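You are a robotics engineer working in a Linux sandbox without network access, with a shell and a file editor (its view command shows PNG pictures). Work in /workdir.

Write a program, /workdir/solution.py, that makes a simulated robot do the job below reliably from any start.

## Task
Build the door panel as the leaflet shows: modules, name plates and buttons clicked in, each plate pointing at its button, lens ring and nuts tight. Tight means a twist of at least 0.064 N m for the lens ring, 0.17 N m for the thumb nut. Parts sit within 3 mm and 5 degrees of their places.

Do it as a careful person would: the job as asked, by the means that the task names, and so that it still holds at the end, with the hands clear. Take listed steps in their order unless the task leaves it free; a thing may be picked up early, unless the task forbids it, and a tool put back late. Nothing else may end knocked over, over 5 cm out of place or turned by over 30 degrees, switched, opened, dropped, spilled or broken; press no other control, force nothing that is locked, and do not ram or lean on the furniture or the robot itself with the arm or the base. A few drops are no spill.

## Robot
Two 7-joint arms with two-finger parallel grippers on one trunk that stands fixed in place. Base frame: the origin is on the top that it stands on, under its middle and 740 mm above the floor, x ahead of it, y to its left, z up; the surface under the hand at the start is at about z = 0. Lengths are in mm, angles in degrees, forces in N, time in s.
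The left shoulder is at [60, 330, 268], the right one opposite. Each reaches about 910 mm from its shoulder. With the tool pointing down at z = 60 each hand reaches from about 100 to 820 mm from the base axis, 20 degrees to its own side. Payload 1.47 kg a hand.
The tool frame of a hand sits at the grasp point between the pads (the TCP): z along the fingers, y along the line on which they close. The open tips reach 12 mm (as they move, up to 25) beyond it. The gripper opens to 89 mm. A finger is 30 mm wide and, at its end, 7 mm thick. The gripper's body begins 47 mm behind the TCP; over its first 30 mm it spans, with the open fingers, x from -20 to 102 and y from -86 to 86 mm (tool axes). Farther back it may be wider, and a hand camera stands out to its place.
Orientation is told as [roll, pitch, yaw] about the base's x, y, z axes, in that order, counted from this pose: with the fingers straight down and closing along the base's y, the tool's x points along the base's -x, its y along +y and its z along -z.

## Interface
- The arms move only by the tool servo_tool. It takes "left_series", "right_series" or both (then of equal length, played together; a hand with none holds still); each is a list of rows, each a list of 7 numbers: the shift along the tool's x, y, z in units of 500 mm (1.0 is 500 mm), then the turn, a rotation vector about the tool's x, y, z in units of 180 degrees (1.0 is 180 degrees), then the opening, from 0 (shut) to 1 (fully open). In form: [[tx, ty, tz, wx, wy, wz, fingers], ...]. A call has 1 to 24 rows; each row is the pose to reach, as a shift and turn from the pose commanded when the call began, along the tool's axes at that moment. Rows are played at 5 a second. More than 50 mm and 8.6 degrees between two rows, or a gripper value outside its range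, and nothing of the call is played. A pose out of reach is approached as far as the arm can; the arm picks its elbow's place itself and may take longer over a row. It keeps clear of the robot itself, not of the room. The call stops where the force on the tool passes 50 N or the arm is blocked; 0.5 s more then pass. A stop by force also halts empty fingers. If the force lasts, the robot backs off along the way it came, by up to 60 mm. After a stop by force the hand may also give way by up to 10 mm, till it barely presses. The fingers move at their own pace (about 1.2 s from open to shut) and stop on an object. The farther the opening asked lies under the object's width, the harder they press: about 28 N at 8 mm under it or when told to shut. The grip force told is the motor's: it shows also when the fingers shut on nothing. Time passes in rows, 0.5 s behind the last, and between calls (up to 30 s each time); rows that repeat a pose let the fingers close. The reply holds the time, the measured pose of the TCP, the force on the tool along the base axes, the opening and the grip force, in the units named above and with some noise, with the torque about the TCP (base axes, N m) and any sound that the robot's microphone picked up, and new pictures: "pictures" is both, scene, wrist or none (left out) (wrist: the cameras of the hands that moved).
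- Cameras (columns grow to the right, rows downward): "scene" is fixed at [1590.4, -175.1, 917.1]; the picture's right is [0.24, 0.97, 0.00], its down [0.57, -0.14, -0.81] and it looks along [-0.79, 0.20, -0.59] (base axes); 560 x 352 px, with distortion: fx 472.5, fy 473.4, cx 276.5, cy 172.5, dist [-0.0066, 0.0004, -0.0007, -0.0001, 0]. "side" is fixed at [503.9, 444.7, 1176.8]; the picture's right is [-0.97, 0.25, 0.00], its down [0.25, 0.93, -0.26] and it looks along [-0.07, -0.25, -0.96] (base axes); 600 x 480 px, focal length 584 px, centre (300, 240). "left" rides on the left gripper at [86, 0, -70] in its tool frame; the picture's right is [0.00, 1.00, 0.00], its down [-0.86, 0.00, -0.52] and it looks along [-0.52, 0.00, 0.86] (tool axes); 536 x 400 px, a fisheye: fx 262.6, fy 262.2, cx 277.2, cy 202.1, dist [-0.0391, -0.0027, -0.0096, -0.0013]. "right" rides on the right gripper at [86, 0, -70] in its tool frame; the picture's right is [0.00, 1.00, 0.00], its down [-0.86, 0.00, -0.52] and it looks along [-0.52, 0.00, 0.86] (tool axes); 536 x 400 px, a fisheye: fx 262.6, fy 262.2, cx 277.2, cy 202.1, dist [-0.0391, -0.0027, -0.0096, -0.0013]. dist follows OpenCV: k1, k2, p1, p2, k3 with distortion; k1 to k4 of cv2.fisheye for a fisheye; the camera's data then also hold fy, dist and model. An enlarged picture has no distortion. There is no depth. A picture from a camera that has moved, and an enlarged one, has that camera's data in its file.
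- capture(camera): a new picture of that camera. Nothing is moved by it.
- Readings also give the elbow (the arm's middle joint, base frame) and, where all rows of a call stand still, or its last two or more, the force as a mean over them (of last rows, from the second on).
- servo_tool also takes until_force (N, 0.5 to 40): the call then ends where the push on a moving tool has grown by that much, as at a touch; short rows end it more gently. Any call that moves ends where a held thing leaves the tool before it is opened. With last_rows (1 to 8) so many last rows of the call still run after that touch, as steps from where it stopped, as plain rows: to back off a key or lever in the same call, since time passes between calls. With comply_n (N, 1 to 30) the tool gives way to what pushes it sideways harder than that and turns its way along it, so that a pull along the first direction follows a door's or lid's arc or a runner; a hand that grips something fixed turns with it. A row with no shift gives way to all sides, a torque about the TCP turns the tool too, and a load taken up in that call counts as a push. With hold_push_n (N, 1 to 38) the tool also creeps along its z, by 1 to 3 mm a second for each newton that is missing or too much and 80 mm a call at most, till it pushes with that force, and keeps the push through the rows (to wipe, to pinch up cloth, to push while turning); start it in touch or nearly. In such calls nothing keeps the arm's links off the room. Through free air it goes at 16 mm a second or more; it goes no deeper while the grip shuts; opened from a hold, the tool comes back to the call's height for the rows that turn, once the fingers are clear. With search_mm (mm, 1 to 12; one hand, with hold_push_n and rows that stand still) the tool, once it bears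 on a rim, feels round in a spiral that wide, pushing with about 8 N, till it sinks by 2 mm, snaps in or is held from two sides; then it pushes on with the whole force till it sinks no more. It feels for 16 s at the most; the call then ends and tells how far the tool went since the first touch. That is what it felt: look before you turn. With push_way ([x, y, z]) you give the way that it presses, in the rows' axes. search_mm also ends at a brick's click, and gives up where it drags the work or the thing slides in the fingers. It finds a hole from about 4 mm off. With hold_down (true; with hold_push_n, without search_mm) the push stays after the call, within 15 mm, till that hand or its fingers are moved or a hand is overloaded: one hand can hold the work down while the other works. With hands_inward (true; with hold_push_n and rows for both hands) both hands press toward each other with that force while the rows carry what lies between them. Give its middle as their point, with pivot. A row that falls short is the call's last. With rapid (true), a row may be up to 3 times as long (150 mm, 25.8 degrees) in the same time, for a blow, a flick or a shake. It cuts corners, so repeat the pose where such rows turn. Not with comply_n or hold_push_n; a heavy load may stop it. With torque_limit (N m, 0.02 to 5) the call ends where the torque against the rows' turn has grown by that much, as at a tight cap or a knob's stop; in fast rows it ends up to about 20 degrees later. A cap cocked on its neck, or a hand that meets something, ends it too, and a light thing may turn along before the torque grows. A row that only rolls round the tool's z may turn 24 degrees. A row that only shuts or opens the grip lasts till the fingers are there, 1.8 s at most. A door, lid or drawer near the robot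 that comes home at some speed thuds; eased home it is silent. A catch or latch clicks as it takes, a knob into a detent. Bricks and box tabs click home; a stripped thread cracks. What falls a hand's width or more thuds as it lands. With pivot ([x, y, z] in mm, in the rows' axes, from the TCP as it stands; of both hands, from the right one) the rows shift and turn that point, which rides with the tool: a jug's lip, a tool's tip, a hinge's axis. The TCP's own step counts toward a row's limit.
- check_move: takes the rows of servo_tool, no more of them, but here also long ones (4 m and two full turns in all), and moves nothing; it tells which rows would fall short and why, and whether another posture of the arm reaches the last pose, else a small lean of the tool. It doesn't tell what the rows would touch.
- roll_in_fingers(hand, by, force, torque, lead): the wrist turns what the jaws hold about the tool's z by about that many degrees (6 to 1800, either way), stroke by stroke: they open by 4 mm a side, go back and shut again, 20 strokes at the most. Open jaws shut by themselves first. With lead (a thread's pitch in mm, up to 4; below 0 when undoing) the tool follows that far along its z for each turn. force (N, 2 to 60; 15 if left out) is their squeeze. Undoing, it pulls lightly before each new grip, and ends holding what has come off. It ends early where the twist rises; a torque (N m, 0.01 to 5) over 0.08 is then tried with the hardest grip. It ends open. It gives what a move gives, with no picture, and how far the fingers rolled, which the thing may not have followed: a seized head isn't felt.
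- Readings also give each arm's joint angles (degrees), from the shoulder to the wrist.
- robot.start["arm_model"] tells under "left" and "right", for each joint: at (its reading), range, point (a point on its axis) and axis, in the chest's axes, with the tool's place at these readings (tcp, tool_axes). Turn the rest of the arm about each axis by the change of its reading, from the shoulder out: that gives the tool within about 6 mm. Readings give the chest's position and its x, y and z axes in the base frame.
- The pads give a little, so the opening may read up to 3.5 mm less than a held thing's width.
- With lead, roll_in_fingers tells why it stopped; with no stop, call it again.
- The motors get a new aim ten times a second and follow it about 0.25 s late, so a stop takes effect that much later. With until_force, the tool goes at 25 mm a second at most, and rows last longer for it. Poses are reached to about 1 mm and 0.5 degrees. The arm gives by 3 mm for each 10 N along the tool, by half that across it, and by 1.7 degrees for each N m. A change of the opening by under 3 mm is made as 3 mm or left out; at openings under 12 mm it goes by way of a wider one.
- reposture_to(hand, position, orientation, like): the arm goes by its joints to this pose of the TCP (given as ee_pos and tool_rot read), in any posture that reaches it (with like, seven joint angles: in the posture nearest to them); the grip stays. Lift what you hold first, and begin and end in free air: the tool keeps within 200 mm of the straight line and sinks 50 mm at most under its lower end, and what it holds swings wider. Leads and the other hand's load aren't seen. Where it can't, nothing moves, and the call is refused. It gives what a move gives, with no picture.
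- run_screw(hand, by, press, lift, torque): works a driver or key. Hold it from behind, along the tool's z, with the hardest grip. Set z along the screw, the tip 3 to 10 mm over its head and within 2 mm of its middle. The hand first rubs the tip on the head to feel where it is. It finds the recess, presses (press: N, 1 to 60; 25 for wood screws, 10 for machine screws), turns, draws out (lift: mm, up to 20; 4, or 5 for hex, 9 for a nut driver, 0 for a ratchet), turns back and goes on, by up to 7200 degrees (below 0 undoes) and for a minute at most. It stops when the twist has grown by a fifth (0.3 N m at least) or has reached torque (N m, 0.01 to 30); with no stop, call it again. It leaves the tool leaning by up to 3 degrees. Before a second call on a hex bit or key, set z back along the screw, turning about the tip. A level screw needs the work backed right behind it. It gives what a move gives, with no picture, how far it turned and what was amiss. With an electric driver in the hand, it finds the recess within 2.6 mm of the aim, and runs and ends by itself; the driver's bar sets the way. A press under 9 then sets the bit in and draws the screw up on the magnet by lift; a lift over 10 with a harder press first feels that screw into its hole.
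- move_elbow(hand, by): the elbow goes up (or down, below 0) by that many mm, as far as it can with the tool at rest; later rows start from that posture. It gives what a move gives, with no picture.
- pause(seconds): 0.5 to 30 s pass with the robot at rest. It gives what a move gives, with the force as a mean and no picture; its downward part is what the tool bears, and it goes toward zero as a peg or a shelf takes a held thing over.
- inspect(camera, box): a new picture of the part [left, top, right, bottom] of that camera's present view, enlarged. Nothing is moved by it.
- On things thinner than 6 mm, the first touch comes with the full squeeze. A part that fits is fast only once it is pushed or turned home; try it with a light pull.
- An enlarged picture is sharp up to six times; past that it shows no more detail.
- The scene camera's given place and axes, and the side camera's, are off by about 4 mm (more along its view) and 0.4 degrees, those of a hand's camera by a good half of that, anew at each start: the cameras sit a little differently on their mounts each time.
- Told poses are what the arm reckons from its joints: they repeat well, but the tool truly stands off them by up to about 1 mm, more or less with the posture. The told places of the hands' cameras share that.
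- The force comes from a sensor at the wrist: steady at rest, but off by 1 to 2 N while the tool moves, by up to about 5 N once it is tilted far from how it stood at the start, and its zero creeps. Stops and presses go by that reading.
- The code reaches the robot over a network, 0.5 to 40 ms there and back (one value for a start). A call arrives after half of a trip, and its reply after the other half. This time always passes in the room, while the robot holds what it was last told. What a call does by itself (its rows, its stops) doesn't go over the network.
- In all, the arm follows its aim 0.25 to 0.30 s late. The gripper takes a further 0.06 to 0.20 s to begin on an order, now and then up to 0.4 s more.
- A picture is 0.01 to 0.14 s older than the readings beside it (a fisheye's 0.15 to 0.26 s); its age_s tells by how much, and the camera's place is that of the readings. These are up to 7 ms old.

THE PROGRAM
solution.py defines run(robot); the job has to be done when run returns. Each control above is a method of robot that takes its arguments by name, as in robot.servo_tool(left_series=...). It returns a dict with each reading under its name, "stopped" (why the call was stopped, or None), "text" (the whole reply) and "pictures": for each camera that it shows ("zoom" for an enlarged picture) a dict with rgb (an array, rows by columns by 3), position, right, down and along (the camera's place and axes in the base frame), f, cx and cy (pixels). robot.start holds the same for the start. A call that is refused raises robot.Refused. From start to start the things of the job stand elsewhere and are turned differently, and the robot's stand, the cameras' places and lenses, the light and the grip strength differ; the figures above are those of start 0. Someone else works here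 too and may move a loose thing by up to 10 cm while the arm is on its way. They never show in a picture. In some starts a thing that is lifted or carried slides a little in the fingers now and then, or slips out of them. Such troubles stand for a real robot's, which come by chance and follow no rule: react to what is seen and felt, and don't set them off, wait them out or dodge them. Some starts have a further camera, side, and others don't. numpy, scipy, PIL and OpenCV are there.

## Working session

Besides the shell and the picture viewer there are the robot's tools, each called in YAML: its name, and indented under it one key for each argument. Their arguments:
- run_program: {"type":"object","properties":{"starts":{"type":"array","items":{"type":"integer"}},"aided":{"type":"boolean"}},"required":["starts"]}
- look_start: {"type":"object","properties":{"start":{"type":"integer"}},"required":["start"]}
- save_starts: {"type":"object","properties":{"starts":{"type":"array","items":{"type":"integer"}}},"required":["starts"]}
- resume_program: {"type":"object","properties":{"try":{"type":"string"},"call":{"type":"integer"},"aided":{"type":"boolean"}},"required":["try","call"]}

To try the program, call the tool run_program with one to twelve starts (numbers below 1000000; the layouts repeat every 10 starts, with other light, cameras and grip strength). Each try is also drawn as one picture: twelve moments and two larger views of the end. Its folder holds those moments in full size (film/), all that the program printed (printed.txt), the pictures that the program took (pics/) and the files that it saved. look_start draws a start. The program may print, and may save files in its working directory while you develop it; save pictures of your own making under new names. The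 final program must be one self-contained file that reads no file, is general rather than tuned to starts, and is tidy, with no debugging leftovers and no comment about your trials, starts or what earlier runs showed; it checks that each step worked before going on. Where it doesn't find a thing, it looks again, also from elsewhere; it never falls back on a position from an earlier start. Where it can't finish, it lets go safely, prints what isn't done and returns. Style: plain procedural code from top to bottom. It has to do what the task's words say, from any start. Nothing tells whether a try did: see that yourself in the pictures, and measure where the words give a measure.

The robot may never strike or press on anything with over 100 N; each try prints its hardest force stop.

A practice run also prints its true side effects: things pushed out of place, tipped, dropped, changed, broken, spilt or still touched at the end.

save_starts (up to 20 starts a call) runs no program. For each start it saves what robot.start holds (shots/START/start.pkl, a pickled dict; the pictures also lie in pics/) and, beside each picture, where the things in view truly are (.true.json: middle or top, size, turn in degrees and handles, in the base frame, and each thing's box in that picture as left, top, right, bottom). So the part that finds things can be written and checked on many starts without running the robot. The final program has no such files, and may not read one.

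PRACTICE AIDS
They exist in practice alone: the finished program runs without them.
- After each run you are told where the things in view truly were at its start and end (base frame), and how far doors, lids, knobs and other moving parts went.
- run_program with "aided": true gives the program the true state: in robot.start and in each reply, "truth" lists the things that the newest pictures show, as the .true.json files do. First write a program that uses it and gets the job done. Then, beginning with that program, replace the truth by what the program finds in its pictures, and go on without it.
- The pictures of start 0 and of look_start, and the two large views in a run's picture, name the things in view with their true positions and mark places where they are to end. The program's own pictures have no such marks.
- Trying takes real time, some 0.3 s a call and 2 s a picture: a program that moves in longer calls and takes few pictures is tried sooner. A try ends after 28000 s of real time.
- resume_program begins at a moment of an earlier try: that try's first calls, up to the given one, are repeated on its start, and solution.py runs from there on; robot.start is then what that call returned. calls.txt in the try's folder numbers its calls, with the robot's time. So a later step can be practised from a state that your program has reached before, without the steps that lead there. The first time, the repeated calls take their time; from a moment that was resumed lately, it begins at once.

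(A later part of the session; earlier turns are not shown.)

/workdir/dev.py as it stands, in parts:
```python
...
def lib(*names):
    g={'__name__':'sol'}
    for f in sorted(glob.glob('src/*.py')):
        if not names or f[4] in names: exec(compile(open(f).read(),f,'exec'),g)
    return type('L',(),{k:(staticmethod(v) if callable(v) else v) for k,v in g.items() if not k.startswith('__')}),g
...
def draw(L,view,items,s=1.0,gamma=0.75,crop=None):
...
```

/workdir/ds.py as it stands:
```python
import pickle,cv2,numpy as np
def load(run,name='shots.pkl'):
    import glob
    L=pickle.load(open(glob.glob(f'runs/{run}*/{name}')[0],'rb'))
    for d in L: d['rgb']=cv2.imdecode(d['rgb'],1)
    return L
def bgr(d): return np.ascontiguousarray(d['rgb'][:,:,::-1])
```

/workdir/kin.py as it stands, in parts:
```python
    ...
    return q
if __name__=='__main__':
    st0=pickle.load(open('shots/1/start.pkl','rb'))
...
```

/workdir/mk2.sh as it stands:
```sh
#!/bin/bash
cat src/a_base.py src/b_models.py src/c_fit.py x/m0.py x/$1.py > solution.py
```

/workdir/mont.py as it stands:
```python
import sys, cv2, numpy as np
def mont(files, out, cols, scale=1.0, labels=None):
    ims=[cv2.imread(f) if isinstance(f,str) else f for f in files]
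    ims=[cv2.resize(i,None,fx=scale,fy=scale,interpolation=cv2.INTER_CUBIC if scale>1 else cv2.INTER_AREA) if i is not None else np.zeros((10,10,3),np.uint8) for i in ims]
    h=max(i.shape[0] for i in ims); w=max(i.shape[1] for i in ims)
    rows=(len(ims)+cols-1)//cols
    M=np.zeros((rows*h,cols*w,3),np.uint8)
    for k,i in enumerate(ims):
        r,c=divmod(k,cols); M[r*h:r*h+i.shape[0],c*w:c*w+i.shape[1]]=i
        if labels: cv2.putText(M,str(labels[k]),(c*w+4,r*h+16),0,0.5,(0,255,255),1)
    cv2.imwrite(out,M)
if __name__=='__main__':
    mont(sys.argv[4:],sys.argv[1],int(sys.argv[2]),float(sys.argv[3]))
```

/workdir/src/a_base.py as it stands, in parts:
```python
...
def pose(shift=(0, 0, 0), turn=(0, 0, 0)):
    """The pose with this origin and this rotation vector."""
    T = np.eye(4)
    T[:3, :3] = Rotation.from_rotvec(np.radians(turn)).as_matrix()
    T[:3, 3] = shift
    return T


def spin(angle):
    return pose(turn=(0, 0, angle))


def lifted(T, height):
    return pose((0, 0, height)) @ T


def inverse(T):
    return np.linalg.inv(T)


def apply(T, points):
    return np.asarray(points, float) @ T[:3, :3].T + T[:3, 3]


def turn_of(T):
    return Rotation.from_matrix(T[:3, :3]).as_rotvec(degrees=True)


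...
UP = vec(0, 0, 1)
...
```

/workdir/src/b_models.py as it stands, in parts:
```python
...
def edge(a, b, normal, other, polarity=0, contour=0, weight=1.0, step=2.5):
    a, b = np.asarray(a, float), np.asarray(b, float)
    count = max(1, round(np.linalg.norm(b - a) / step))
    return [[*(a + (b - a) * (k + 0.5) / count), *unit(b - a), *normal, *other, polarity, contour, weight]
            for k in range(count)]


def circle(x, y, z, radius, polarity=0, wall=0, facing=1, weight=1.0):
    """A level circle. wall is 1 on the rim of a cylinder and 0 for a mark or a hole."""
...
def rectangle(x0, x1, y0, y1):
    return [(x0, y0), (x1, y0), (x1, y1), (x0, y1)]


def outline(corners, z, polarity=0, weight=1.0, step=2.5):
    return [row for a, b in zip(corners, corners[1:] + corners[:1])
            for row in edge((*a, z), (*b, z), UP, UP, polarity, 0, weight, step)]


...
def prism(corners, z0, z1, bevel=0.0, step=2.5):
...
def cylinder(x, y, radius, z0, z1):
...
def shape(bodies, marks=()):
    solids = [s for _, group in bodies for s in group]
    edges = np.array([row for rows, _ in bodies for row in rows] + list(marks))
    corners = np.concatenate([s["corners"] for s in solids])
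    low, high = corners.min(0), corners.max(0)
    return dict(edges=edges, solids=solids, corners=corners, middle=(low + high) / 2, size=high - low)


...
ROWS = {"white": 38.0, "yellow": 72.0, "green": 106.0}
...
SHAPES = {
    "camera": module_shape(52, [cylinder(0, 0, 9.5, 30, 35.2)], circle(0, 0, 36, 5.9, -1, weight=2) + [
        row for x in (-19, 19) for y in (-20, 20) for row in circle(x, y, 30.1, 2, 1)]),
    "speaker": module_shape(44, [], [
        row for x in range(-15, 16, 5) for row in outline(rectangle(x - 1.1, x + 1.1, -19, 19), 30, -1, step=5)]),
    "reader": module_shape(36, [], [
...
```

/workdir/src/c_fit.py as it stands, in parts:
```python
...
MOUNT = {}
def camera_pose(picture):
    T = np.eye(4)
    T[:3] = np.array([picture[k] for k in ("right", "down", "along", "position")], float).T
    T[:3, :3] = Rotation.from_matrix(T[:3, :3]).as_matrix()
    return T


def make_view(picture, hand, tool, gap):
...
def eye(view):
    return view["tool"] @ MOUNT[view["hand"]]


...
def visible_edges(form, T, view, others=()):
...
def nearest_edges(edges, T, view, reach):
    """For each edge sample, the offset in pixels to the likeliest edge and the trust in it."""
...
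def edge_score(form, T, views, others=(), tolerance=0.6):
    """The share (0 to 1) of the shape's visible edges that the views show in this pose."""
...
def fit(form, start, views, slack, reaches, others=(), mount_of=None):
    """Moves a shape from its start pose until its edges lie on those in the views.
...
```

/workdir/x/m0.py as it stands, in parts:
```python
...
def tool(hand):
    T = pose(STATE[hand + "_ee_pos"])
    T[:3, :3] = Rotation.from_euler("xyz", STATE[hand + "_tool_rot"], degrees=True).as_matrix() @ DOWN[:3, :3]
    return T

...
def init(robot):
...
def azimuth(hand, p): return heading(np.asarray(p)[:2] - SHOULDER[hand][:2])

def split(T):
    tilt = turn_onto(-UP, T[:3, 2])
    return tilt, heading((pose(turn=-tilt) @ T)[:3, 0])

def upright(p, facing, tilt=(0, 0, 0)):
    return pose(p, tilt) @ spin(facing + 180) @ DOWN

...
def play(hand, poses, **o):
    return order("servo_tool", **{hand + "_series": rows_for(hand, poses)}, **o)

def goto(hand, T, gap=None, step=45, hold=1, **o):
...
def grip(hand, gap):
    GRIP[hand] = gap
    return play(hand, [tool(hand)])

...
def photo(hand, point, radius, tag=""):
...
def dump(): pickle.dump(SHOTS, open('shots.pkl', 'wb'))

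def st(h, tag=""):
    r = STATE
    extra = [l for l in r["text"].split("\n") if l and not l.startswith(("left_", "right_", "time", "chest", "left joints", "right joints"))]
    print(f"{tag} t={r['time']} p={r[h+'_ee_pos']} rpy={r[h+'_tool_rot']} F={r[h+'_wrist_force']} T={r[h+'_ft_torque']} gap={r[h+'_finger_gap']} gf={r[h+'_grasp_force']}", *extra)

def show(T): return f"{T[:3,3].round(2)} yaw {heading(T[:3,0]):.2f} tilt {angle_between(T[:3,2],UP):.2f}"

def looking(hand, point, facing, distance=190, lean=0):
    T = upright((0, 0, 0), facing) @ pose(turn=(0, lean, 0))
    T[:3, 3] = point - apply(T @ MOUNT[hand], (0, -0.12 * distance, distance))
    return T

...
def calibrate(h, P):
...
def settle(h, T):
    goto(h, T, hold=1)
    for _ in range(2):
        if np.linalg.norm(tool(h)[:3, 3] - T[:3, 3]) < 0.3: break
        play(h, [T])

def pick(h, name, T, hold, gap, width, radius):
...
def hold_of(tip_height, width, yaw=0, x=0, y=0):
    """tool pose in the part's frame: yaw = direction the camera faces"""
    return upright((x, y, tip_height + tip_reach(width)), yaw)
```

```bash
cd /workdir && head -16 runs/012_start1/printed.txt | cut -c1-620; tail -1 runs/012_start1/calls.txt; python3 - <<'E'
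from ds import *
from mont import mont
import numpy as np
L=load('012')
g=lambda d:(255*(bgr(d)/255.)**0.7).astype(np.uint8)
mont([g(L[i]) for i in (0,2,7,8,9,12,13,14)],'v/a.png',4,0.9)
E
```

```text
roll t=204.0 p=[496.4, -72.3, 79.0] rpy=[0.3, -0.2, -162.0] F=[0.0, 0.1, -0.3] T=[-0.01, 0.0, 0.0] gap=40.8 gf=0.0 fingers rolled: 482.0 strokes: 5 stopped: the twist at the wrist rose to the torque asked for
{'stopped': 'the twist at the wrist rose to the torque asked for', 'time': 204.0, 'fingers rolled': 482.0, 'strokes': 5, 'pictures': {}} 69.29249691963196
panel [4.2385e+02 1.3000e-01 8.0000e+00] yaw 134.87 tilt 0.00 0.6484319653272375 [ 2.12458082 -0.16590561 -0.68701308] [ 0.04123138 -0.0929602   0.06130516]
plate [236.85 130.89   7.98] yaw 134.90 tilt 0.05 0.7194573994024512
at t=235.1 p=[237.2, 131.3, 42.4] rpy=[-0.1, -0.2, -135.3] F=[0.4, 0.2, 0.0] T=[-0.04, 0.06, 0.01] gap=31.7 gf=0.0
shut t=236.5 p=[237.2, 131.3, 42.5] rpy=[-0.2, 0.0, -135.3] F=[0.6, 0.1, 0.4] T=[-0.04, 0.04, 0.0] gap=17.9 gf=27.1
up t=237.7 p=[236.9, 131.1, 121.8] rpy=[-0.3, 0.0, -135.3] F=[0.4, 0.2, -0.2] T=[-0.02, 0.06, 0.0] gap=17.9 gf=27.4
in hand [-0.54  0.17 34.52] [-0.43  0.44 34.59] [ 0.01 -0.01 -0.05] 0.6029413258035021
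over t=243.4 p=[380.2, 59.5, 81.6] rpy=[-0.2, 0.0, -135.3] F=[0.4, 0.4, -0.1] T=[-0.06, 0.06, 0.0] gap=17.9 gf=27.2
touch t=245.3 p=[381.0, 59.3, 73.7] rpy=[-0.2, 0.0, -135.3] F=[0.4, 0.4, 0.2] T=[-0.05, 0.06, 0.01] gap=17.9 gf=27.7 stopped in row 6 (left hand): the force on the tool changed by as much as was asked; the commanded pose now lies on the row's line, as far along as the tool got
  above seat [-0.08 -0.11  1.19]
push 5 t=246.4 p=[381.5, 58.8, 73.6] rpy=[-0.2, 0.0, -135.2] F=[-1.6, 1.8, 6.5] T=[0.01, 0.09, 0.03] gap=17.9 gf=27.2
  above seat [ 0.42 -0.61  1.09]
push 10 t=247.6 p=[381.5, 58.9, 73.5] rpy=[-0.2, -0.1, -135.3] F=[-4.1, 2.3, 11.0] T=[0.03, 0.16, 0.05] gap=17.9 gf=26.7
  above seat [ 0.42 -0.51  0.99]
push 15 t=248.8 p=[381.5, 58.8, 73.6] rpy=[-0.2, -0.1, -135.2] F=[-5.9, 3.7, 15.6] T=[0.07, 0.21, 0.08] gap=17.9 gf=26.8
190 279.3 s inspect
```

View /workdir/v/a.png

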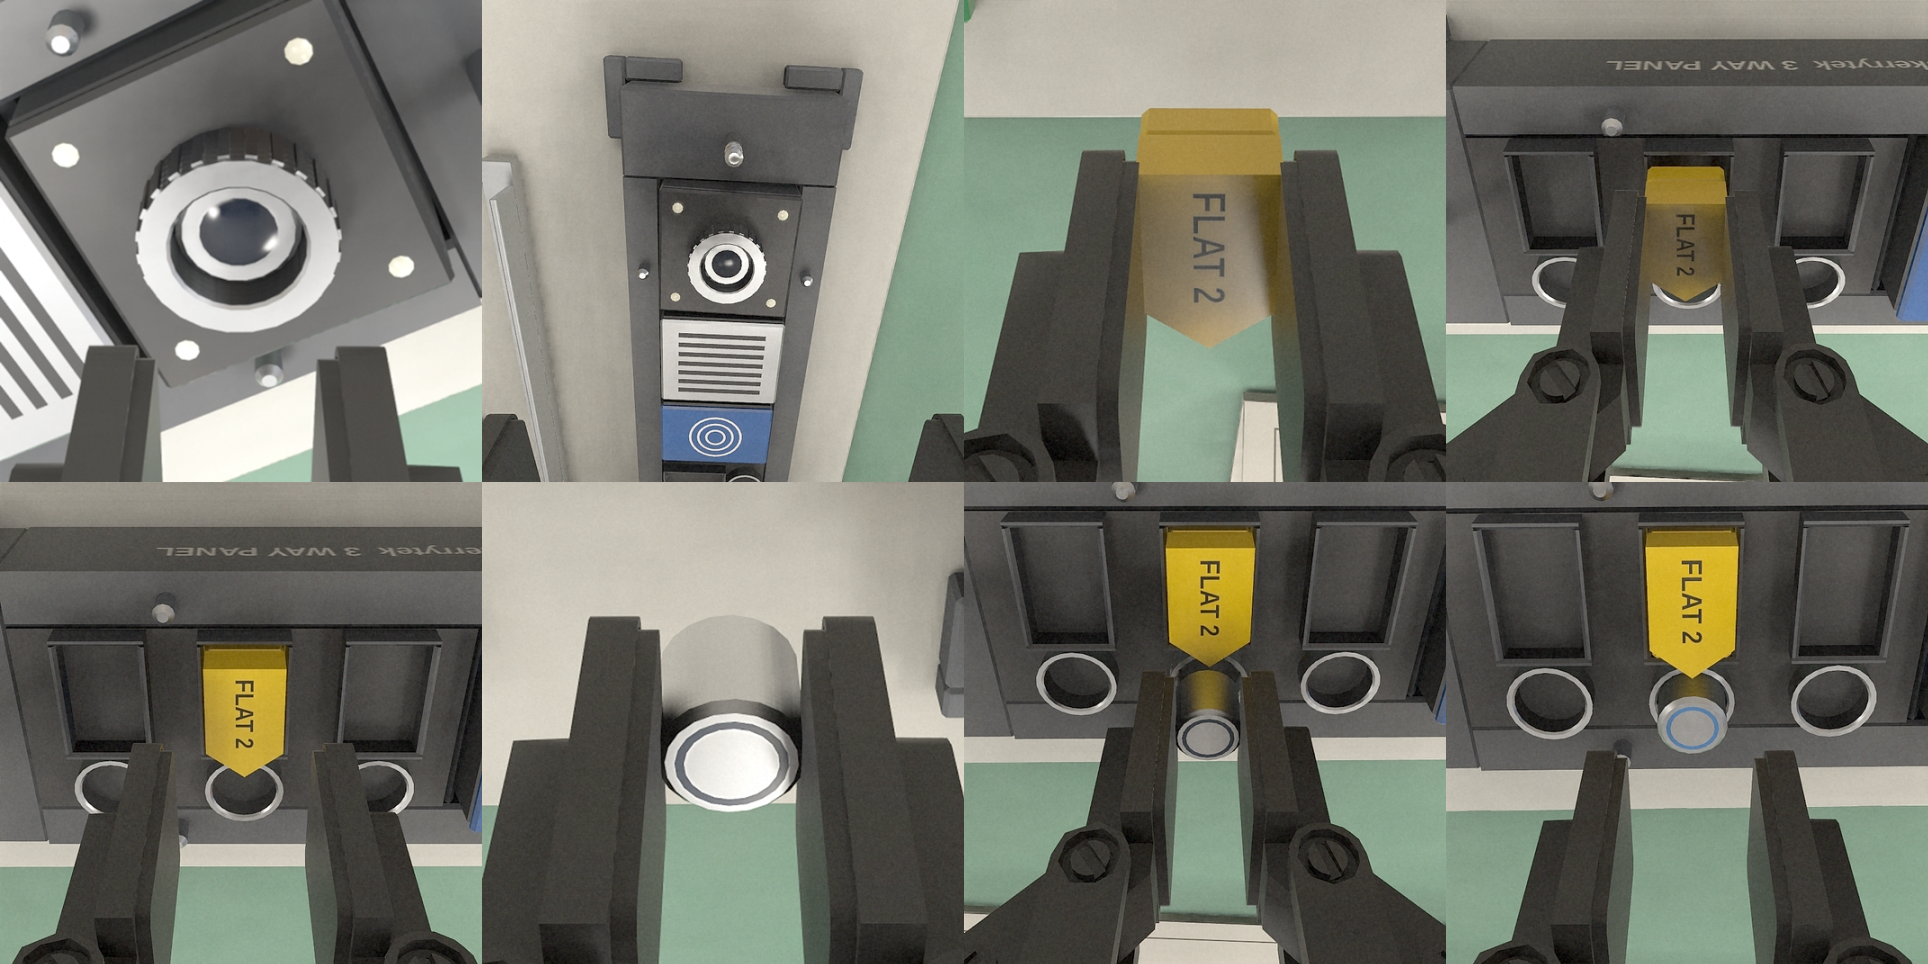

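```bash
cd /workdir
cat > x/e10.py <<'E'

def put(h, name, goal, H, over, radius, spot, opening, keep=False):
    G = goal @ inverse(H)
    goto(h, lifted(G, 55), hold=0); settle(h, lifted(G, over + 3)); st(h, "over")
    photo(h, apply(goal, spot), radius, name + " over")
    goto(h, lifted(G, -2), step=3, hold=0, until_force=3); st(h, "touch"); print("  above seat", (tool(h)[:3, 3] - G[:3, 3]).round(2))
    r = play(h, [tool(h)] * 3, hold_push_n=5); st(h, f"push"); print("  above seat", (tool(h)[:3, 3] - G[:3, 3]).round(2))
    if keep: return G
    grip(h, opening); st(h, "open")
    goto(h, lifted(tool(h), 45), hold=2)
    photo(h, apply(goal, spot), radius, name + " done")

def run(robot):
    init(robot); h = "left"
    goto(h, lifted(tool(h), 60))
    P = calibrate(h, pose((424, 0, 8), (0, 0, 134.9)))
    for T, side in ((pose((494, 70, 8), (0, 0, 135)), 1), (pose((610, 71, 8), (0, 0, -26)), -1)):
        F = SHAPES["rail"]; vs = []
        for x in (-85, 85):
            p = apply(T, (x, 0, 15))
            for turn in (-50, 30):
                goto(h, looking(h, p, azimuth(h, p) + turn, 190, 10), gap=24, hold=2); vs.append(photo(h, p, 55, "rail"))
        best = max((fit(F, T @ spin(a), vs, (3, 3, .5, 1, .3, 1), (3, 2, 1.5, 1, .7, .5)) for a in (0, 180)), key=lambda X: edge_score(F, X, vs))
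        T = best; print("rail", show(T), edge_score(F, T, vs))
        goal = P @ spin(0 if side > 0 else 180) @ pose((0, 35, 30))
        yaw = 180 if side > 0 else 0
        G = T @ hold_of(18, 3, yaw, 0, 5.5)
        goto(h, lifted(G, 35), hold=0); goto(h, G, step=20); settle(h, G); st(h, "at")
        grip(h, 0); st(h, "shut")
        H = inverse(tool(h)) @ T
        goto(h, lifted(tool(h), 80)); st(h, "up")
        spot = (-90 if yaw else 90, 0, 8)
        v = photo(h, apply(tool(h) @ H, spot), 55, "rail held")
        T2 = fit(F, tool(h) @ H, [v], (2, 1, 1, 1, 1, .5), (3, 2, 1.5, 1, .7, .5)); H2 = inverse(tool(h)) @ T2
        print("in hand", H[:3, 3].round(2), H2[:3, 3].round(2), turn_of(H2 @ inverse(H)).round(2), edge_score(F, T2, [v]))
        put(h, "rail", goal, H2, 7, 55, spot, 14)
    for T, end in ((pose((291, 303, 8), (0, 0, 135)) @ pose((4.6, 0, 0)), 1),):
        H, H2 = pick(h, "block", T, hold_of(13, 32, 90), 48, 32, 60)
        H2[2, 3] = H[2, 3]
        put(h, "block", P @ spin(0 if end > 0 else 180) @ pose((144, 0, 30)), H2, 30, 60, (0, 0, 12), 38)
    T = pose((228.5, 313, 8))
    H, H2 = pick(h, "nut", T, hold_of(5, 23, azimuth(h, T[:3, 3])), 38, 22, 25)
    H2[2, 3] = H[2, 3]
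    p = apply(P, (144, 0, 50))
    G = upright(p, azimuth(h, p) + 160) @ pose(-H2[:3, 3])
    put(h, "nut", G @ H2, H2, 10, 40, (0, 0, 5), 30, keep=True)
    for k in range(5):
        r = play(h, [tool(h) @ spin(20 * j) for j in range(1, 9)], hold_push_n=3, torque_limit=0.12); st(h, "turn")
        if not r["stopped"]: r = play(h, [tool(h) @ spin(20 * j) for j in range(1, 9)], hold_push_n=3, torque_limit=0.12); st(h, "turn")
        print("  above seat", (tool(h)[:3, 3] - G[:3, 3]).round(2))
        if r["stopped"]: break
        grip(h, 31)
        for _ in range(2): play(h, [tool(h) @ spin(-20 * j) for j in range(1, 9)])
        settle(h, lifted(G, tool(h)[2, 3] - G[2, 3])); grip(h, 10); st(h, "regrip")
    photo(h, p, 40, "nut turned")
    dump()
E
./mk2.sh e10; python3 -c "import solution"
```

```text
(no output)
```

resume_program:
  try: "012_start1"
  call: 190

```text
start 1: the program ran to its end; ended at 472 s after 147 calls; force stops 0; side effects: panel nut0 is still touched; picture: runs/013_start1/film.png
truly, at the start (base frame, mm): side rail middle [494.0, 70.0, 23.0], turned 135.0 degrees; end block middle [410.0, 304.0, 16.0], turned 123.0 degrees; side rail middle [610.0, 71.0, 23.0], turned -26.0 degrees; end block middle [291.0, 303.0, 18.0], turned 135.0 degrees; camera module middle [580.0, -191.0, 26.0], turned 135.0 degrees; speaker module middle [500.0, -300.0, 15.0], turned 2.0 degrees; reader module middle [641.0, -120.0, 23.0], turned -149.0 degrees; lens ring middle [701.0, -214.0, 14.0], turned -59.0 degrees; white name plate middle [65.0, 210.0, 9.0], turned 65.0 degrees; call button middle [290.0, 167.0, 16.0], turned 42.0 degrees; yellow name plate middle [237.0, 131.0, 16.0], turned 135.0 degrees; call button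 middle [243.0, 257.0, 16.0], turned -54.0 degrees; green name plate middle [194.0, 173.0, 16.0], turned 135.0 degrees; call button middle [151.0, 269.0, 16.0], turned -112.0 degrees; thumb nut middle [228.0, 313.0, 16.0], turned -117.0 degrees; thumb nut middle [258.0, 415.0, 11.0], turned -141.0 degrees
truly, at the end (base frame, mm): side rail middle [399.0, -25.0, 53.0], turned 135.0 degrees; end block middle [410.0, 304.0, 16.0], turned 123.0 degrees; side rail middle [484.0, 56.0, 12.0], turned -45.0 degrees; end block middle [326.0, 98.0, 48.0], turned 135.0 degrees; camera module middle [496.0, -72.0, 38.0], turned 134.0 degrees; speaker module middle [459.0, -35.0, 35.0], turned -45.0 degrees; reader module middle [428.0, -3.0, 35.0], turned 135.0 degrees; lens ring middle [496.0, -72.0, 56.0], turned 71.0 degrees; white name plate middle [65.0, 210.0, 9.0], turned 65.0 degrees; call button middle [361.0, 39.0, 46.0], turned 41.0 degrees; yellow name plate middle [381.0, 59.0, 46.0], turned 135.0 degrees; call button middle [243.0, 257.0, 16.0], turned -54.0 degrees; green name plate middle [195.0, 173.0, 16.0], turned 135.0 degrees; call button middle [151.0, 270.0, 16.0], turned -112.0 degrees; thumb nut middle [322.0, 102.0, 68.0], turned -148.0 degrees; thumb nut middle [258.0, 415.0, 11.0], turned -141.0 degrees
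4585957
over t=402.3 p=[321.4, 104.3, 101.7] rpy=[0.0, 0.0, -61.1] F=[0.2, 0.3, -0.3] T=[-0.04, 0.02, 0.02] gap=22.7 gf=28.0
touch t=403.7 p=[321.8, 103.9, 95.2] rpy=[0.1, 0.0, -61.2] F=[0.4, 0.1, 0.4] T=[-0.05, 0.02, 0.0] gap=22.7 gf=28.7 stopped in row 4 (left hand): the force on the tool changed by as much as was asked; the commanded pose now lies on the row's line, as far along as the tool got
  above seat [0.48 0.07 5.65]
push t=404.9 p=[321.8, 103.9, 95.2] rpy=[0.1, 0.0, -61.2] F=[-1.6, 2.1, 5.8] T=[0.0, 0.05, -0.01] gap=22.7 gf=27.9
  above seat [0.48 0.07 5.65]
turn t=407.4 p=[324.0, 101.4, 94.9] rpy=[0.2, 0.4, 138.9] F=[4.4, -4.8, 1.0] T=[0.0, -0.11, 0.01] gap=22.7 gf=27.6
turn t=410.0 p=[321.0, 103.1, 94.5] rpy=[-0.2, -0.2, -21.0] F=[-0.2, -1.0, 2.8] T=[-0.09, 0.05, 0.04] gap=22.7 gf=27.7
  above seat [-0.32 -0.73  4.95]
regrip t=417.5 p=[321.3, 104.6, 93.1] rpy=[-0.1, 0.0, -61.0] F=[-0.2, -0.5, 0.2] T=[-0.04, 0.05, 0.02] gap=22.7 gf=27.6
turn t=420.1 p=[324.0, 100.7, 92.7] rpy=[0.2, 0.3, 138.5] F=[2.1, -5.7, 2.8] T=[-0.2, 0.0, 0.06] gap=22.7 gf=27.5
turn t=422.3 p=[320.3, 103.2, 92.2] rpy=[-0.2, 0.2, -21.5] F=[-3.3, -2.1, 2.8] T=[-0.16, 0.13, 0.03] gap=22.7 gf=27.4
  above seat [-1.02 -0.63  2.65]
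regrip t=432.0 p=[321.6, 103.5, 91.1] rpy=[-0.1, 0.1, -61.1] F=[2.3, 1.6, 0.0] T=[0.0, 0.02, 0.02] gap=22.7 gf=27.7
turn t=434.6 p=[322.9, 101.4, 90.5] rpy=[0.0, 0.3, 139.1] F=[2.6, -3.0, 1.5] T=[-0.02, -0.05, 0.03] gap=22.7 gf=27.7
turn t=436.8 p=[320.9, 102.8, 90.1] rpy=[-0.2, 0.0, -20.8] F=[-0.4, -0.3, 2.7] T=[-0.05, 0.08, 0.01] gap=22.7 gf=27.8
  above seat [-0.42 -1.03  0.55]
regrip t=446.1 p=[321.0, 103.6, 88.8] rpy=[0.5, 0.2, -60.9] F=[1.5, 0.9, 0.2] T=[-0.04, 0.07, -0.01] gap=22.7 gf=28.2
turn t=448.7 p=[323.0, 101.5, 88.2] rpy=[0.0, 0.6, 139.0] F=[3.9, -2.8, 2.9] T=[-0.24, 0.05, 0.04] gap=22.7 gf=27.3
turn t=450.9 p=[320.6, 102.9, 87.5] rpy=[-0.2, -0.2, -20.7] F=[-0.4, -1.1, 2.4] T=[-0.17, 0.11, 0.02] gap=22.7 gf=27.8
  above seat [-0.72 -0.93 -2.05]
regrip t=460.3 p=[321.5, 103.6, 86.1] rpy=[0.0, -0.2, -61.1] F=[-1.5, -0.3, 0.3] T=[-0.06, 0.08, 0.0] gap=22.7 gf=28.0
turn t=462.7 p=[323.1, 101.5, 85.6] rpy=[0.0, 0.6, 138.7] F=[1.3, -3.3, 2.4] T=[-0.05, 0.09, 0.05] gap=22.7 gf=27.5
turn t=464.9 p=[321.1, 102.7, 85.4] rpy=[-0.1, 0.0, -20.9] F=[-1.1, -1.1, 2.4] T=[-0.23, 0.13, 0.0] gap=22.7 gf=27.8
  above seat [-0.22 -1.13 -4.15]
regrip t=472.4 p=[321.1, 104.0, 83.6] rpy=[0.2, 0.0, -61.2] F=[-0.3, 0.0, 0.1] T=[-0.05, 0.04, 0.0] gap=22.7 gf=27.6
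```

```bash
cd /workdir && head -40 runs/013_start1/printed.txt | cut -c1-200; tail -1 runs/013_start1/calls.txt; python3 - <<'E'
from ds import *
from mont import mont
import numpy as np
L=load('013')
print([(i,d['tag']) for i,d in enumerate(L)])
g=lambda d:(255*(bgr(d)/255.)**0.7).astype(np.uint8)
mont([g(L[i]) for i in (8,9,10,15,16,17,20,21,22,25,26,27)],'v/a.png',4,0.9)
E
```

```text
panel [ 4.2418e+02 -1.4000e-01  8.0000e+00] yaw 134.77 tilt 0.00 0.6257254506924171 [ 1.85975702 -0.18404978 -0.91594182] [-0.05216736 -0.12549459  0.02635208]
rail [494.03  70.44   8.  ] yaw 134.93 tilt 0.57 0.550340365843137
at t=316.6 p=[489.3, 66.6, 50.4] rpy=[-0.2, -0.1, 134.6] F=[0.6, 0.6, -0.3] T=[-0.06, 0.08, 0.01] gap=22.7 gf=0.1
shut t=318.0 p=[489.2, 66.3, 51.3] rpy=[-0.2, -0.1, 134.6] F=[0.4, 0.2, 0.0] T=[0.0, 0.09, -0.01] gap=2.9 gf=25.7
up t=319.1 p=[489.1, 66.2, 130.7] rpy=[-0.2, -0.1, 134.6] F=[0.3, 0.2, -1.4] T=[-0.03, 0.04, 0.0] gap=2.9 gf=25.6
in hand [ 0.52 -6.2  43.32] [-0.28 -5.54 43.36] [ 0.09 -0.09  0.2 ] 0.4182921740732001
over t=322.9 p=[396.1, -28.5, 91.0] rpy=[0.4, -0.1, 134.7] F=[0.5, 0.3, -1.5] T=[-0.05, 0.07, 0.01] gap=2.9 gf=25.2
touch t=324.1 p=[395.9, -28.2, 88.9] rpy=[0.4, -0.1, 134.7] F=[0.4, 0.2, -1.3] T=[-0.04, 0.06, 0.01] gap=2.9 gf=25.5 stopped in row 3 (left hand): the force on the tool changed by as much as was asked
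  above seat [0.06 0.44 7.5 ]
push t=325.2 p=[395.7, -27.5, 84.3] rpy=[0.6, 0.1, 134.8] F=[-1.6, 2.7, -1.8] T=[0.02, 0.17, 0.02] gap=2.9 gf=24.6
  above seat [-0.14  1.14  2.9 ]
open t=326.4 p=[396.2, -28.1, 85.2] rpy=[0.6, 0.0, 134.8] F=[0.5, 0.2, -0.1] T=[-0.04, 0.08, 0.01] gap=14.1 gf=0.1
rail [608.89  70.97   8.05] yaw -26.16 tilt 0.15 0.5846532211742086
at t=344.7 p=[611.8, 75.7, 51.5] rpy=[-0.7, 0.3, 154.2] F=[0.3, 0.3, -0.1] T=[-0.04, 0.04, 0.01] gap=24.0 gf=0.0
shut t=346.1 p=[611.8, 75.7, 51.3] rpy=[-0.7, 0.3, 154.2] F=[0.3, 0.7, -0.1] T=[-0.04, 0.0, 0.02] gap=2.9 gf=25.4
up t=347.3 p=[611.8, 75.5, 131.8] rpy=[-0.5, 0.1, 154.1] F=[0.4, 0.3, -0.8] T=[-0.04, 0.04, 0.01] gap=2.9 gf=25.4
in hand [-0.78  6.06 43.18] [-1.44  5.93 43.21] [ 0.   -0.12  0.04] 0.5790096888044947
over t=351.4 p=[453.9, 27.9, 91.5] rpy=[-1.0, 0.3, 135.2] F=[0.3, 0.3, -1.4] T=[-0.06, 0.04, 0.01] gap=2.9 gf=24.8
touch t=352.5 p=[453.5, 27.3, 89.5] rpy=[-1.0, 0.3, 135.2] F=[0.2, 0.3, -1.3] T=[-0.06, 0.03, 0.0] gap=2.9 gf=25.4 stopped in row 3 (left hand): the force on the tool changed by as much as was asked; 
  above seat [-0.22 -0.32  8.23]
push t=353.7 p=[454.6, 26.6, 89.3] rpy=[-0.6, 0.3, 135.2] F=[-0.9, 1.8, 4.5] T=[-0.18, -0.02, -0.01] gap=2.9 gf=26.0
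  above seat [ 0.88 -1.02  8.03]
open t=355.3 p=[454.6, 26.4, 89.3] rpy=[-0.6, 0.3, 135.3] F=[0.4, 0.5, -0.1] T=[-0.07, 0.04, 0.0] gap=14.1 gf=0.2
block [287.63 306.81   7.89] yaw 134.77 tilt 0.06 0.629976229876443
at t=366.7 p=[287.8, 306.8, 45.6] rpy=[0.2, 0.3, 44.9] F=[0.3, 0.5, -0.1] T=[-0.08, 0.04, 0.01] gap=48.0 gf=0.0
shut t=368.1 p=[287.8, 306.9, 45.6] rpy=[0.2, 0.3, 44.9] F=[0.0, 0.5, 0.0] T=[-0.09, 0.02, 0.02] gap=31.7 gf=24.5
up t=369.3 p=[287.7, 306.5, 125.8] rpy=[0.2, 0.3, 44.9] F=[0.2, 0.4, -0.9] T=[-0.05, 0.03, 0.01] gap=31.7 gf=24.0
in hand [-1.000e-02 -8.000e-02  3.771e+01] [-0.14 -0.16 37.94] [ 0.15  1.01 -0.15] 0.4423448755365538
over t=375.0 p=[322.0, 101.6, 108.0] rpy=[0.3, -0.7, 44.5] F=[0.3, 0.2, -0.7] T=[-0.03, 0.04, 0.02] gap=31.7 gf=23.8
touch t=378.4 p=[322.7, 101.3, 76.5] rpy=[0.5, -1.0, 45.1] F=[-0.1, 0.5, 0.5] T=[-0.11, 0.05, 0.01] gap=31.7 gf=24.0 stopped in row 12 (left hand): the force on the tool changed by as much as was aske
  above seat [ 0.34 -0.28  0.81]
push t=379.5 p=[322.8, 101.4, 76.3] rpy=[0.5, -0.7, 45.1] F=[-1.5, 2.5, 5.0] T=[-0.23, 0.17, 0.0] gap=31.7 gf=23.8
  above seat [ 0.44 -0.18  0.61]
open t=380.9 p=[322.7, 101.5, 76.2] rpy=[0.5, -0.7, 45.1] F=[0.2, 0.4, -0.2] T=[-0.06, 0.03, 0.02] gap=37.6 gf=0.0
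nut [228.02 313.68   8.06] yaw -0.00 tilt 0.02 0.5925545727621618
at t=392.9 p=[230.4, 313.5, 39.6] rpy=[0.3, -0.6, 174.3] F=[0.2, 0.3, 0.0] T=[-0.06, 0.03, 0.01] gap=37.6 gf=0.2 left hand out of reach, approached as far as the arm can: row 1 (row 1: joint 4 at its 
shut t=394.3 p=[230.4, 313.4, 39.6] rpy=[0.3, -0.6, 174.3] F=[0.2, 0.3, 0.1] T=[-0.05, 0.04, 0.01] gap=22.7 gf=27.7
up t=395.4 p=[230.2, 313.0, 119.4] rpy=[0.2, -0.6, 174.3] F=[0.1, 0.2, -0.5] T=[-0.02, 0.02, 0.01] gap=22.7 gf=28.3
in hand [-2.07 -0.21 31.56] [-2.21  0.4  31.47] [ 0.02 -0.24 -0.  ] 0.6224169694585957
over t=402.3 p=[321.4, 104.3, 101.7] rpy=[0.0, 0.0, -61.1] F=[0.2, 0.3, -0.3] T=[-0.04, 0.02, 0.02] gap=22.7 gf=28.0
337 472.4 s inspect
[(0, 'panel'), (1, 'panel'), (2, 'panel'), (3, 'panel'), (4, 'rail'), (5, 'rail'), (6, 'rail'), (7, 'rail'), (8, 'rail held'), (9, 'rail over'), (10, 'rail done'), (11, 'rail'), (12, 'rail'), (13, 'rail'), (14, 'rail'), (15, 'rail held'), (16, 'rail over'), (17, 'rail done'), (18, 'block'), (19, 'block'), (20, 'block held'), (21, 'block over'), (22, 'block done'), (23, 'nut'), (24, 'nut'), (25, 'nut held'), (26, 'nut over'), (27, 'nut turned')]
```

View /workdir/v/a.png

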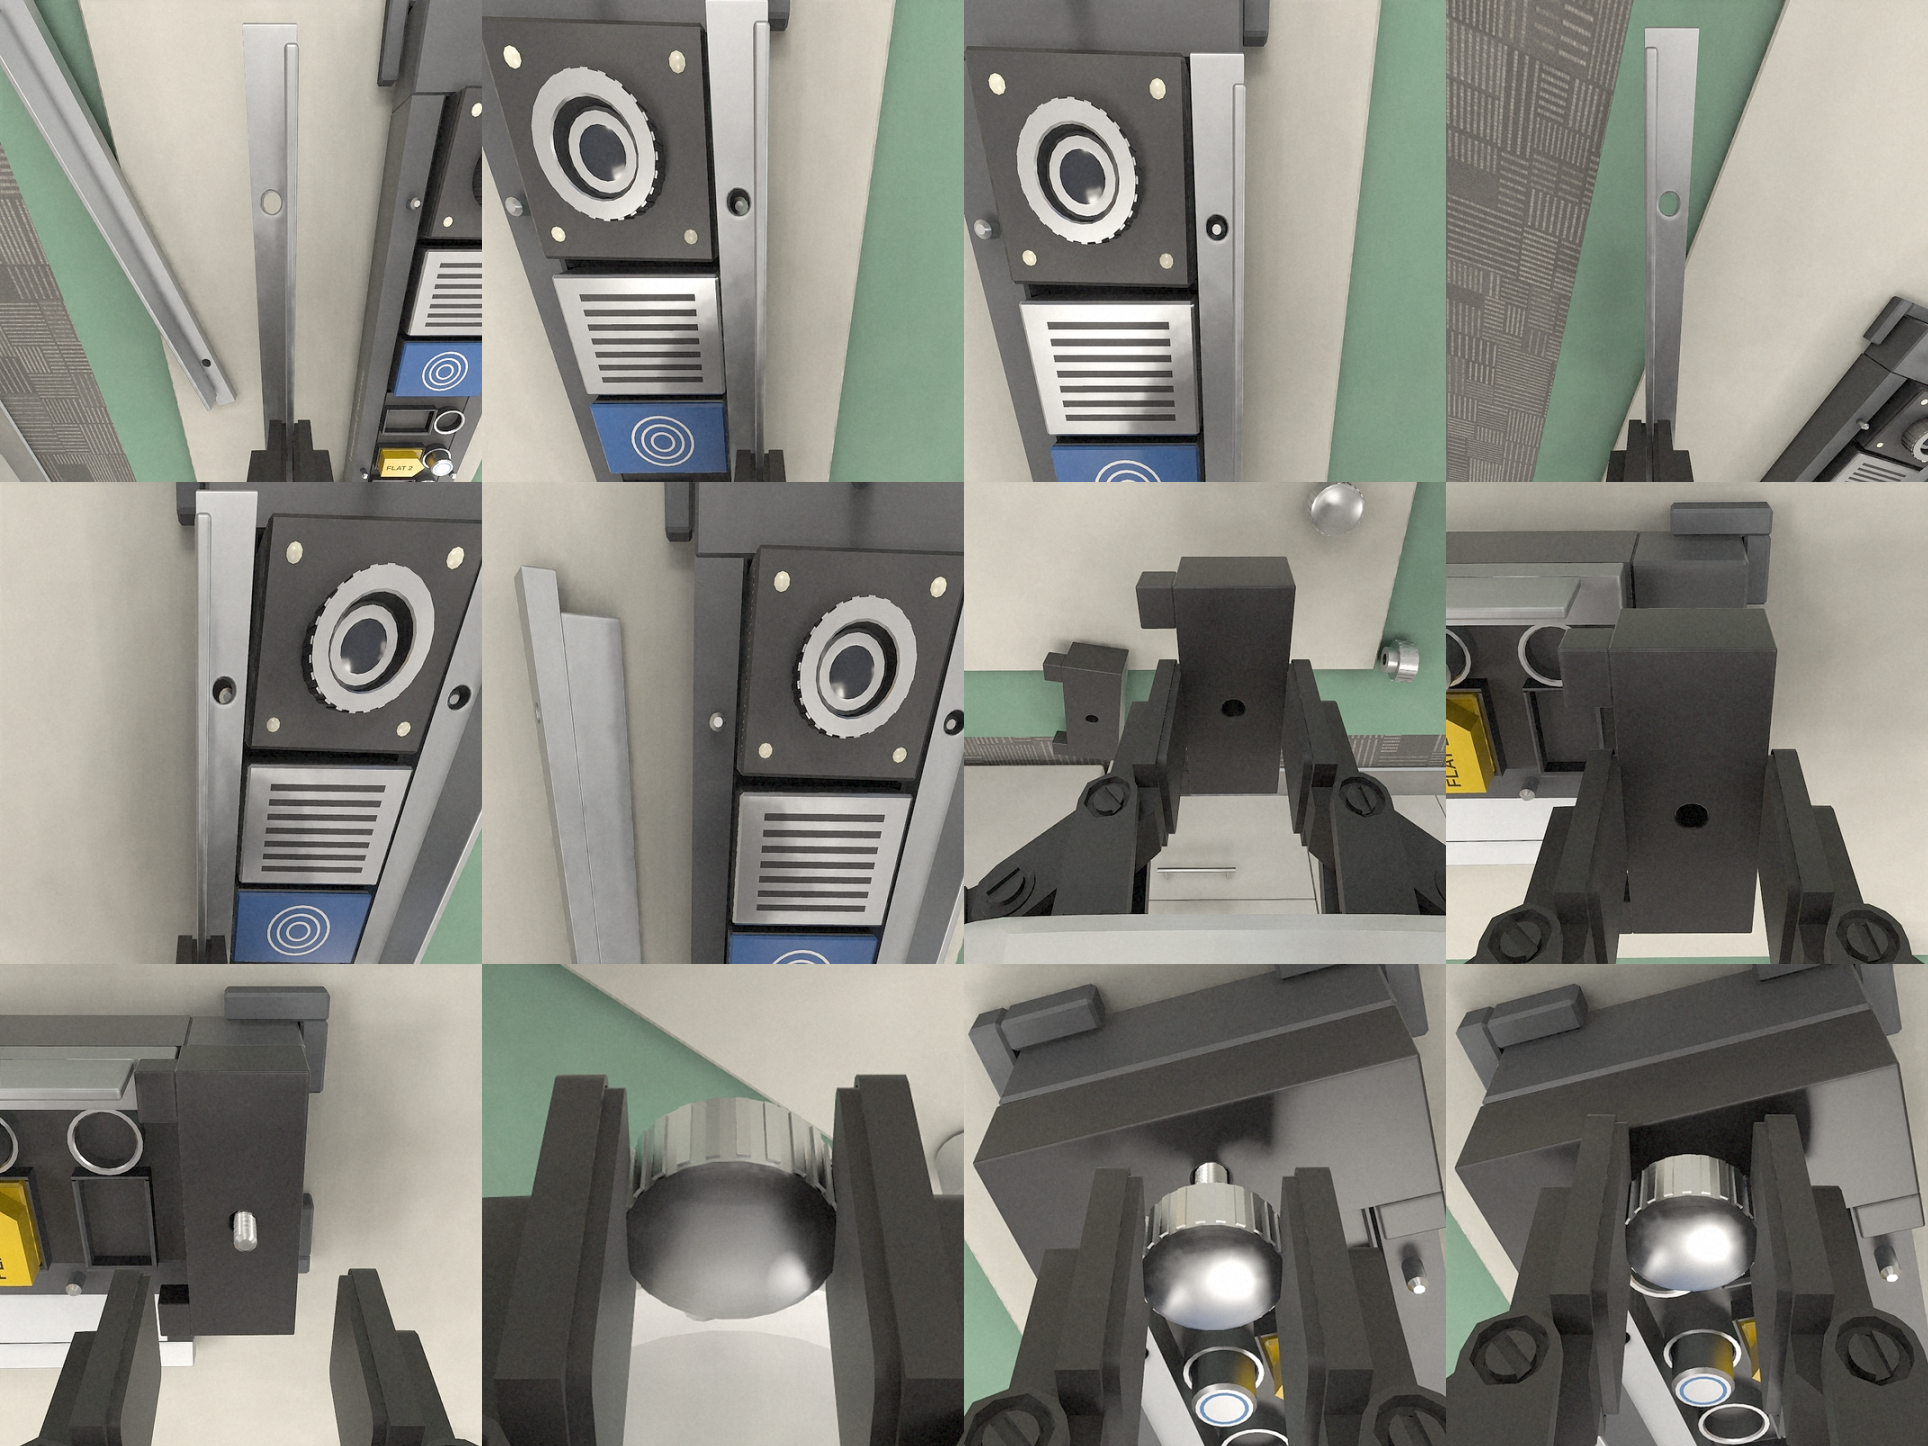

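```bash
cd /workdir
cat > tune.py <<'E'
from dev import *
L,g=lib('a','b','c')
def views(run):
    from ds import load
    V=[]
    for k,d in enumerate(load(run)):
        T=np.eye(4); T[:3,3],T[:3,:3]=d['pose']
        v=L.make_view(d,d['hand'],T,d['gap']); v['tag']=d['tag']; v['hand']=run+d['hand']; v['id']=f'{run}:{k}'
        L.MOUNT.setdefault(v['hand'],L.inverse(T)@L.camera_pose(d)); V.append(v)
    return V
def indexed(F):
    F=dict(F); F['edges']=np.c_[F['edges'],np.arange(len(F['edges']))]; return F
def tune(build,par,inst,sig=0.5,reaches=(1.2,.8,.6,.5,.4,.4),per_view=(.3,.3,.3,.06,.06,.06)):
    """inst: list of (T, views, others)"""
    names=list(par); p0=np.array([par[k] for k in names],float); p=p0.copy()
    obs=[[T.copy(),T.copy(),v,o] for T,vs,o in inst for v in vs]
    for reach in reaches:
        F=indexed(build(**dict(zip(names,p)))); D=[]
        for k in range(len(p)):
            for e in (1e-3,-1e-3):
                q=p.copy(); q[k]+=e; E=build(**dict(zip(names,q)))['edges']
                if len(E)==len(F['edges']): break
            D.append((E[:,:3]-F['edges'][:,:3])/e)
        D=np.array(D); A=np.eye(len(p))/sig**2; b=(p0-p)/sig**2; back=[]; rms=[]
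        for o in obs:
            T0,T,v,oth=o
            e=L.visible_edges(F,T,v,oth)
            if len(e)<6: back.append(None); continue
            pts,left,off,span,trust=L.nearest_edges(e,T,v,reach); E=L.eye(v); loc=L.apply(L.inverse(E),pts)
            own=np.c_[left,-np.sum(left*loc[:,:2],1)/loc[:,2]]@E[:3,:3].T@T[:3,:3]
            Jp=np.einsum('knd,nd->nk',D[:,e[:,15].astype(int)],own); Jt=np.c_[own,np.cross(e[:,:3]-F['middle'],own)]
            err=off*loc[:,2]/v['f']; w=trust*e[:,14]/(1+(err/(reach/2))**2)**2/0.5**2; rms.append(np.sqrt(np.sum(w*err**2)/w.sum()))
            C=L.pose(F['middle']); d=L.inverse(T0@C)@T@C; d=np.r_[d[:3,3],np.radians(L.turn_of(d))]; S=1/np.r_[per_view[:3],np.radians(per_view[3:])]**2
            Htt=np.linalg.inv(Jt.T@(Jt*w[:,None])+np.diag(S)); Htp=Jt.T@(Jp*w[:,None]); gt=Jt.T@(w*err)-S*d
            A+=Jp.T@(Jp*w[:,None])-Htp.T@Htt@Htp; b+=Jp.T@(w*err)-Htp.T@Htt@gt; back.append((Htt,Htp,gt,C))
        dp=np.linalg.solve(A,b); p+=dp
        for o,k in zip(obs,back):
            if k: s=k[0]@(k[2]-k[1]@dp); o[1]=o[1]@k[3]@L.pose(s[:3],np.degrees(s[3:]))@L.inverse(k[3])
    F=build(**dict(zip(names,p))); sd=np.sqrt(np.diag(np.linalg.inv(A)))
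    print(', '.join(f'{n}={a:.2f}({s:.2f})' for n,a,s in zip(names,p,sd)),'| rms %.3f'%np.mean(rms),'score %.2f'%np.mean([L.edge_score(F,o[1],[o[2]],o[3]) for o in obs]))
    return F,obs
E
cat > t2.py <<'E'
from tune import *
import pickle
globals().update({k:g[k] for k in 'shape prism rectangle outline circle cylinder edge ROWS UP'.split()})
V7,V8,V10,V12=views('007'),views('008'),views('010'),views('012')
def panel(hx=159.5,hy=42,top=30,ix=128.2,iy=28.2,by=17,ri=8.4,ro=10.2,sz=36,pz=37,pr=1.4,sr=2.8,sx=144,pinr=2.5,st=60,str_=2,fx=9.5,fy0=-26.5,fy1=4.5,fz=36,d0=-73,d1=-25,dw=1.5,dz=28,py=35):
    return shape([prism(rectangle(-hx,hx,-hy,hy),0,top,0,step=4)],
       outline(rectangle(-ix,ix,-iy,iy),top,-1,step=4)
       +[r for x in ROWS.values() for r in circle(x,by,sz,ri,-1,weight=2)+circle(x,by,sz,ro,1,weight=2)]
       +[r for x in ROWS.values() for r in outline(rectangle(x-fx,x+fx,fy0,fy1),fz,-1)]
       +[r for x in (d0,d1) for r in edge((x-dw,26,dz),(x-dw,-26,dz),UP,UP,1)+edge((x+dw,-26,dz),(x+dw,26,dz),UP,UP,1)]
       +[r for x in (-90,90) for y in (-py,py) for r in circle(x,y,pz,pr,1)+[e for e in cylinder(x,y,pinr,31,35)[0] if e[13]]]
       +[r for x in (-sx,sx) for r in [e for e in cylinder(x,0,sr,32,58)[0] if e[13]]+circle(x,0,st,str_,1)])
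import inspect
dflt=lambda f:{k:v.default for k,v in inspect.signature(f).parameters.items()}
if __name__=='__main__':
  par=dflt(panel); F=panel(); P=L.pose((424.9,-.55,8),(0,0,134.9))
  for it in range(3):
    inst=[]
    for vs in (V7[:20],V10[:4]):
        h=vs[0]['hand']; m0=vs[0].setdefault('m0',L.MOUNT[h].copy()); L.MOUNT[h]=m0.copy()
        T=L.fit(F,P,vs,(5,5,.1,.05,.05,2),(4,3,2,1.5,1,.7,.5,.5),mount_of=h); print(h,show(L,T),(L.MOUNT[h]-m0)[:3,3].round(2),L.turn_of(m0@L.inverse(L.MOUNT[h])).round(2)); inst.append((T,vs,()))
    F,obs=tune(panel,par,inst)
  pickle.dump(L.MOUNT,open('mounts.pkl','wb'))
  mont([draw(L,obs[i][2],[(F,obs[i][1])],1.3) for i in (0,2,4,6,8,11)],'v/a.png',3)
E
python3 t2.py
```

```text
007right [424.83  -0.59   8.03] yaw 134.93 tilt 0.00 [-0.36  0.91 -1.05] [-0.04  0.14  0.12]
010right [424.78  -0.56   8.  ] yaw 134.93 tilt 0.00 [-0.96  0.62 -0.74] [0.01 0.27 0.13]
hx=159.70(0.06), hy=41.98(0.02), top=29.98(0.07), ix=128.93(0.05), iy=28.75(0.02), by=17.18(0.03), ri=8.77(0.02), ro=10.22(0.02), sz=36.01(0.07), pz=38.05(0.09), pr=1.22(0.03), sr=2.94(0.04), sx=143.99(0.06), pinr=2.48(0.07), st=60.09(0.15), str_=1.74(0.06), fx=9.48(0.03), fy0=-26.59(0.06), fy1=4.93(0.07), fz=35.07(0.09), d0=-73.00(0.50), d1=-25.00(0.50), dw=1.50(0.50), dz=28.00(0.50), py=34.50(0.04) | rms 0.062 score 0.78
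007right [424.86  -0.61   8.08] yaw 134.89 tilt 0.03 [-0.49  0.78 -1.27] [-0.02  0.09  0.14]
010right [424.85  -0.52   8.  ] yaw 134.94 tilt 0.00 [-1.02  0.4  -0.88] [0.05 0.22 0.16]
hx=159.70(0.07), hy=41.98(0.02), top=30.00(0.07), ix=128.94(0.05), iy=28.76(0.02), by=17.20(0.03), ri=8.77(0.02), ro=10.22(0.02), sz=36.02(0.07), pz=38.08(0.08), pr=1.22(0.03), sr=2.94(0.04), sx=144.00(0.06), pinr=2.49(0.07), st=60.14(0.15), str_=1.74(0.06), fx=9.48(0.03), fy0=-26.59(0.06), fy1=4.94(0.07), fz=35.08(0.09), d0=-73.00(0.50), d1=-25.00(0.50), dw=1.50(0.50), dz=28.00(0.50), py=34.50(0.04) | rms 0.061 score 0.78
007right [424.86  -0.61   8.08] yaw 134.89 tilt 0.03 [-0.49  0.76 -1.31] [-0.01  0.08  0.14]
010right [424.85  -0.52   8.  ] yaw 134.94 tilt 0.00 [-1.03  0.4  -0.94] [0.05 0.22 0.16]
hx=159.69(0.07), hy=41.99(0.02), top=30.01(0.07), ix=128.95(0.05), iy=28.76(0.02), by=17.20(0.03), ri=8.77(0.02), ro=10.22(0.02), sz=36.03(0.07), pz=38.09(0.09), pr=1.22(0.03), sr=2.94(0.04), sx=144.01(0.06), pinr=2.49(0.07), st=60.16(0.15), str_=1.74(0.06), fx=9.48(0.03), fy0=-26.59(0.06), fy1=4.94(0.07), fz=35.09(0.09), d0=-73.00(0.50), d1=-25.00(0.50), dw=1.50(0.50), dz=28.00(0.50), py=34.50(0.04) | rms 0.062 score 0.78
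```

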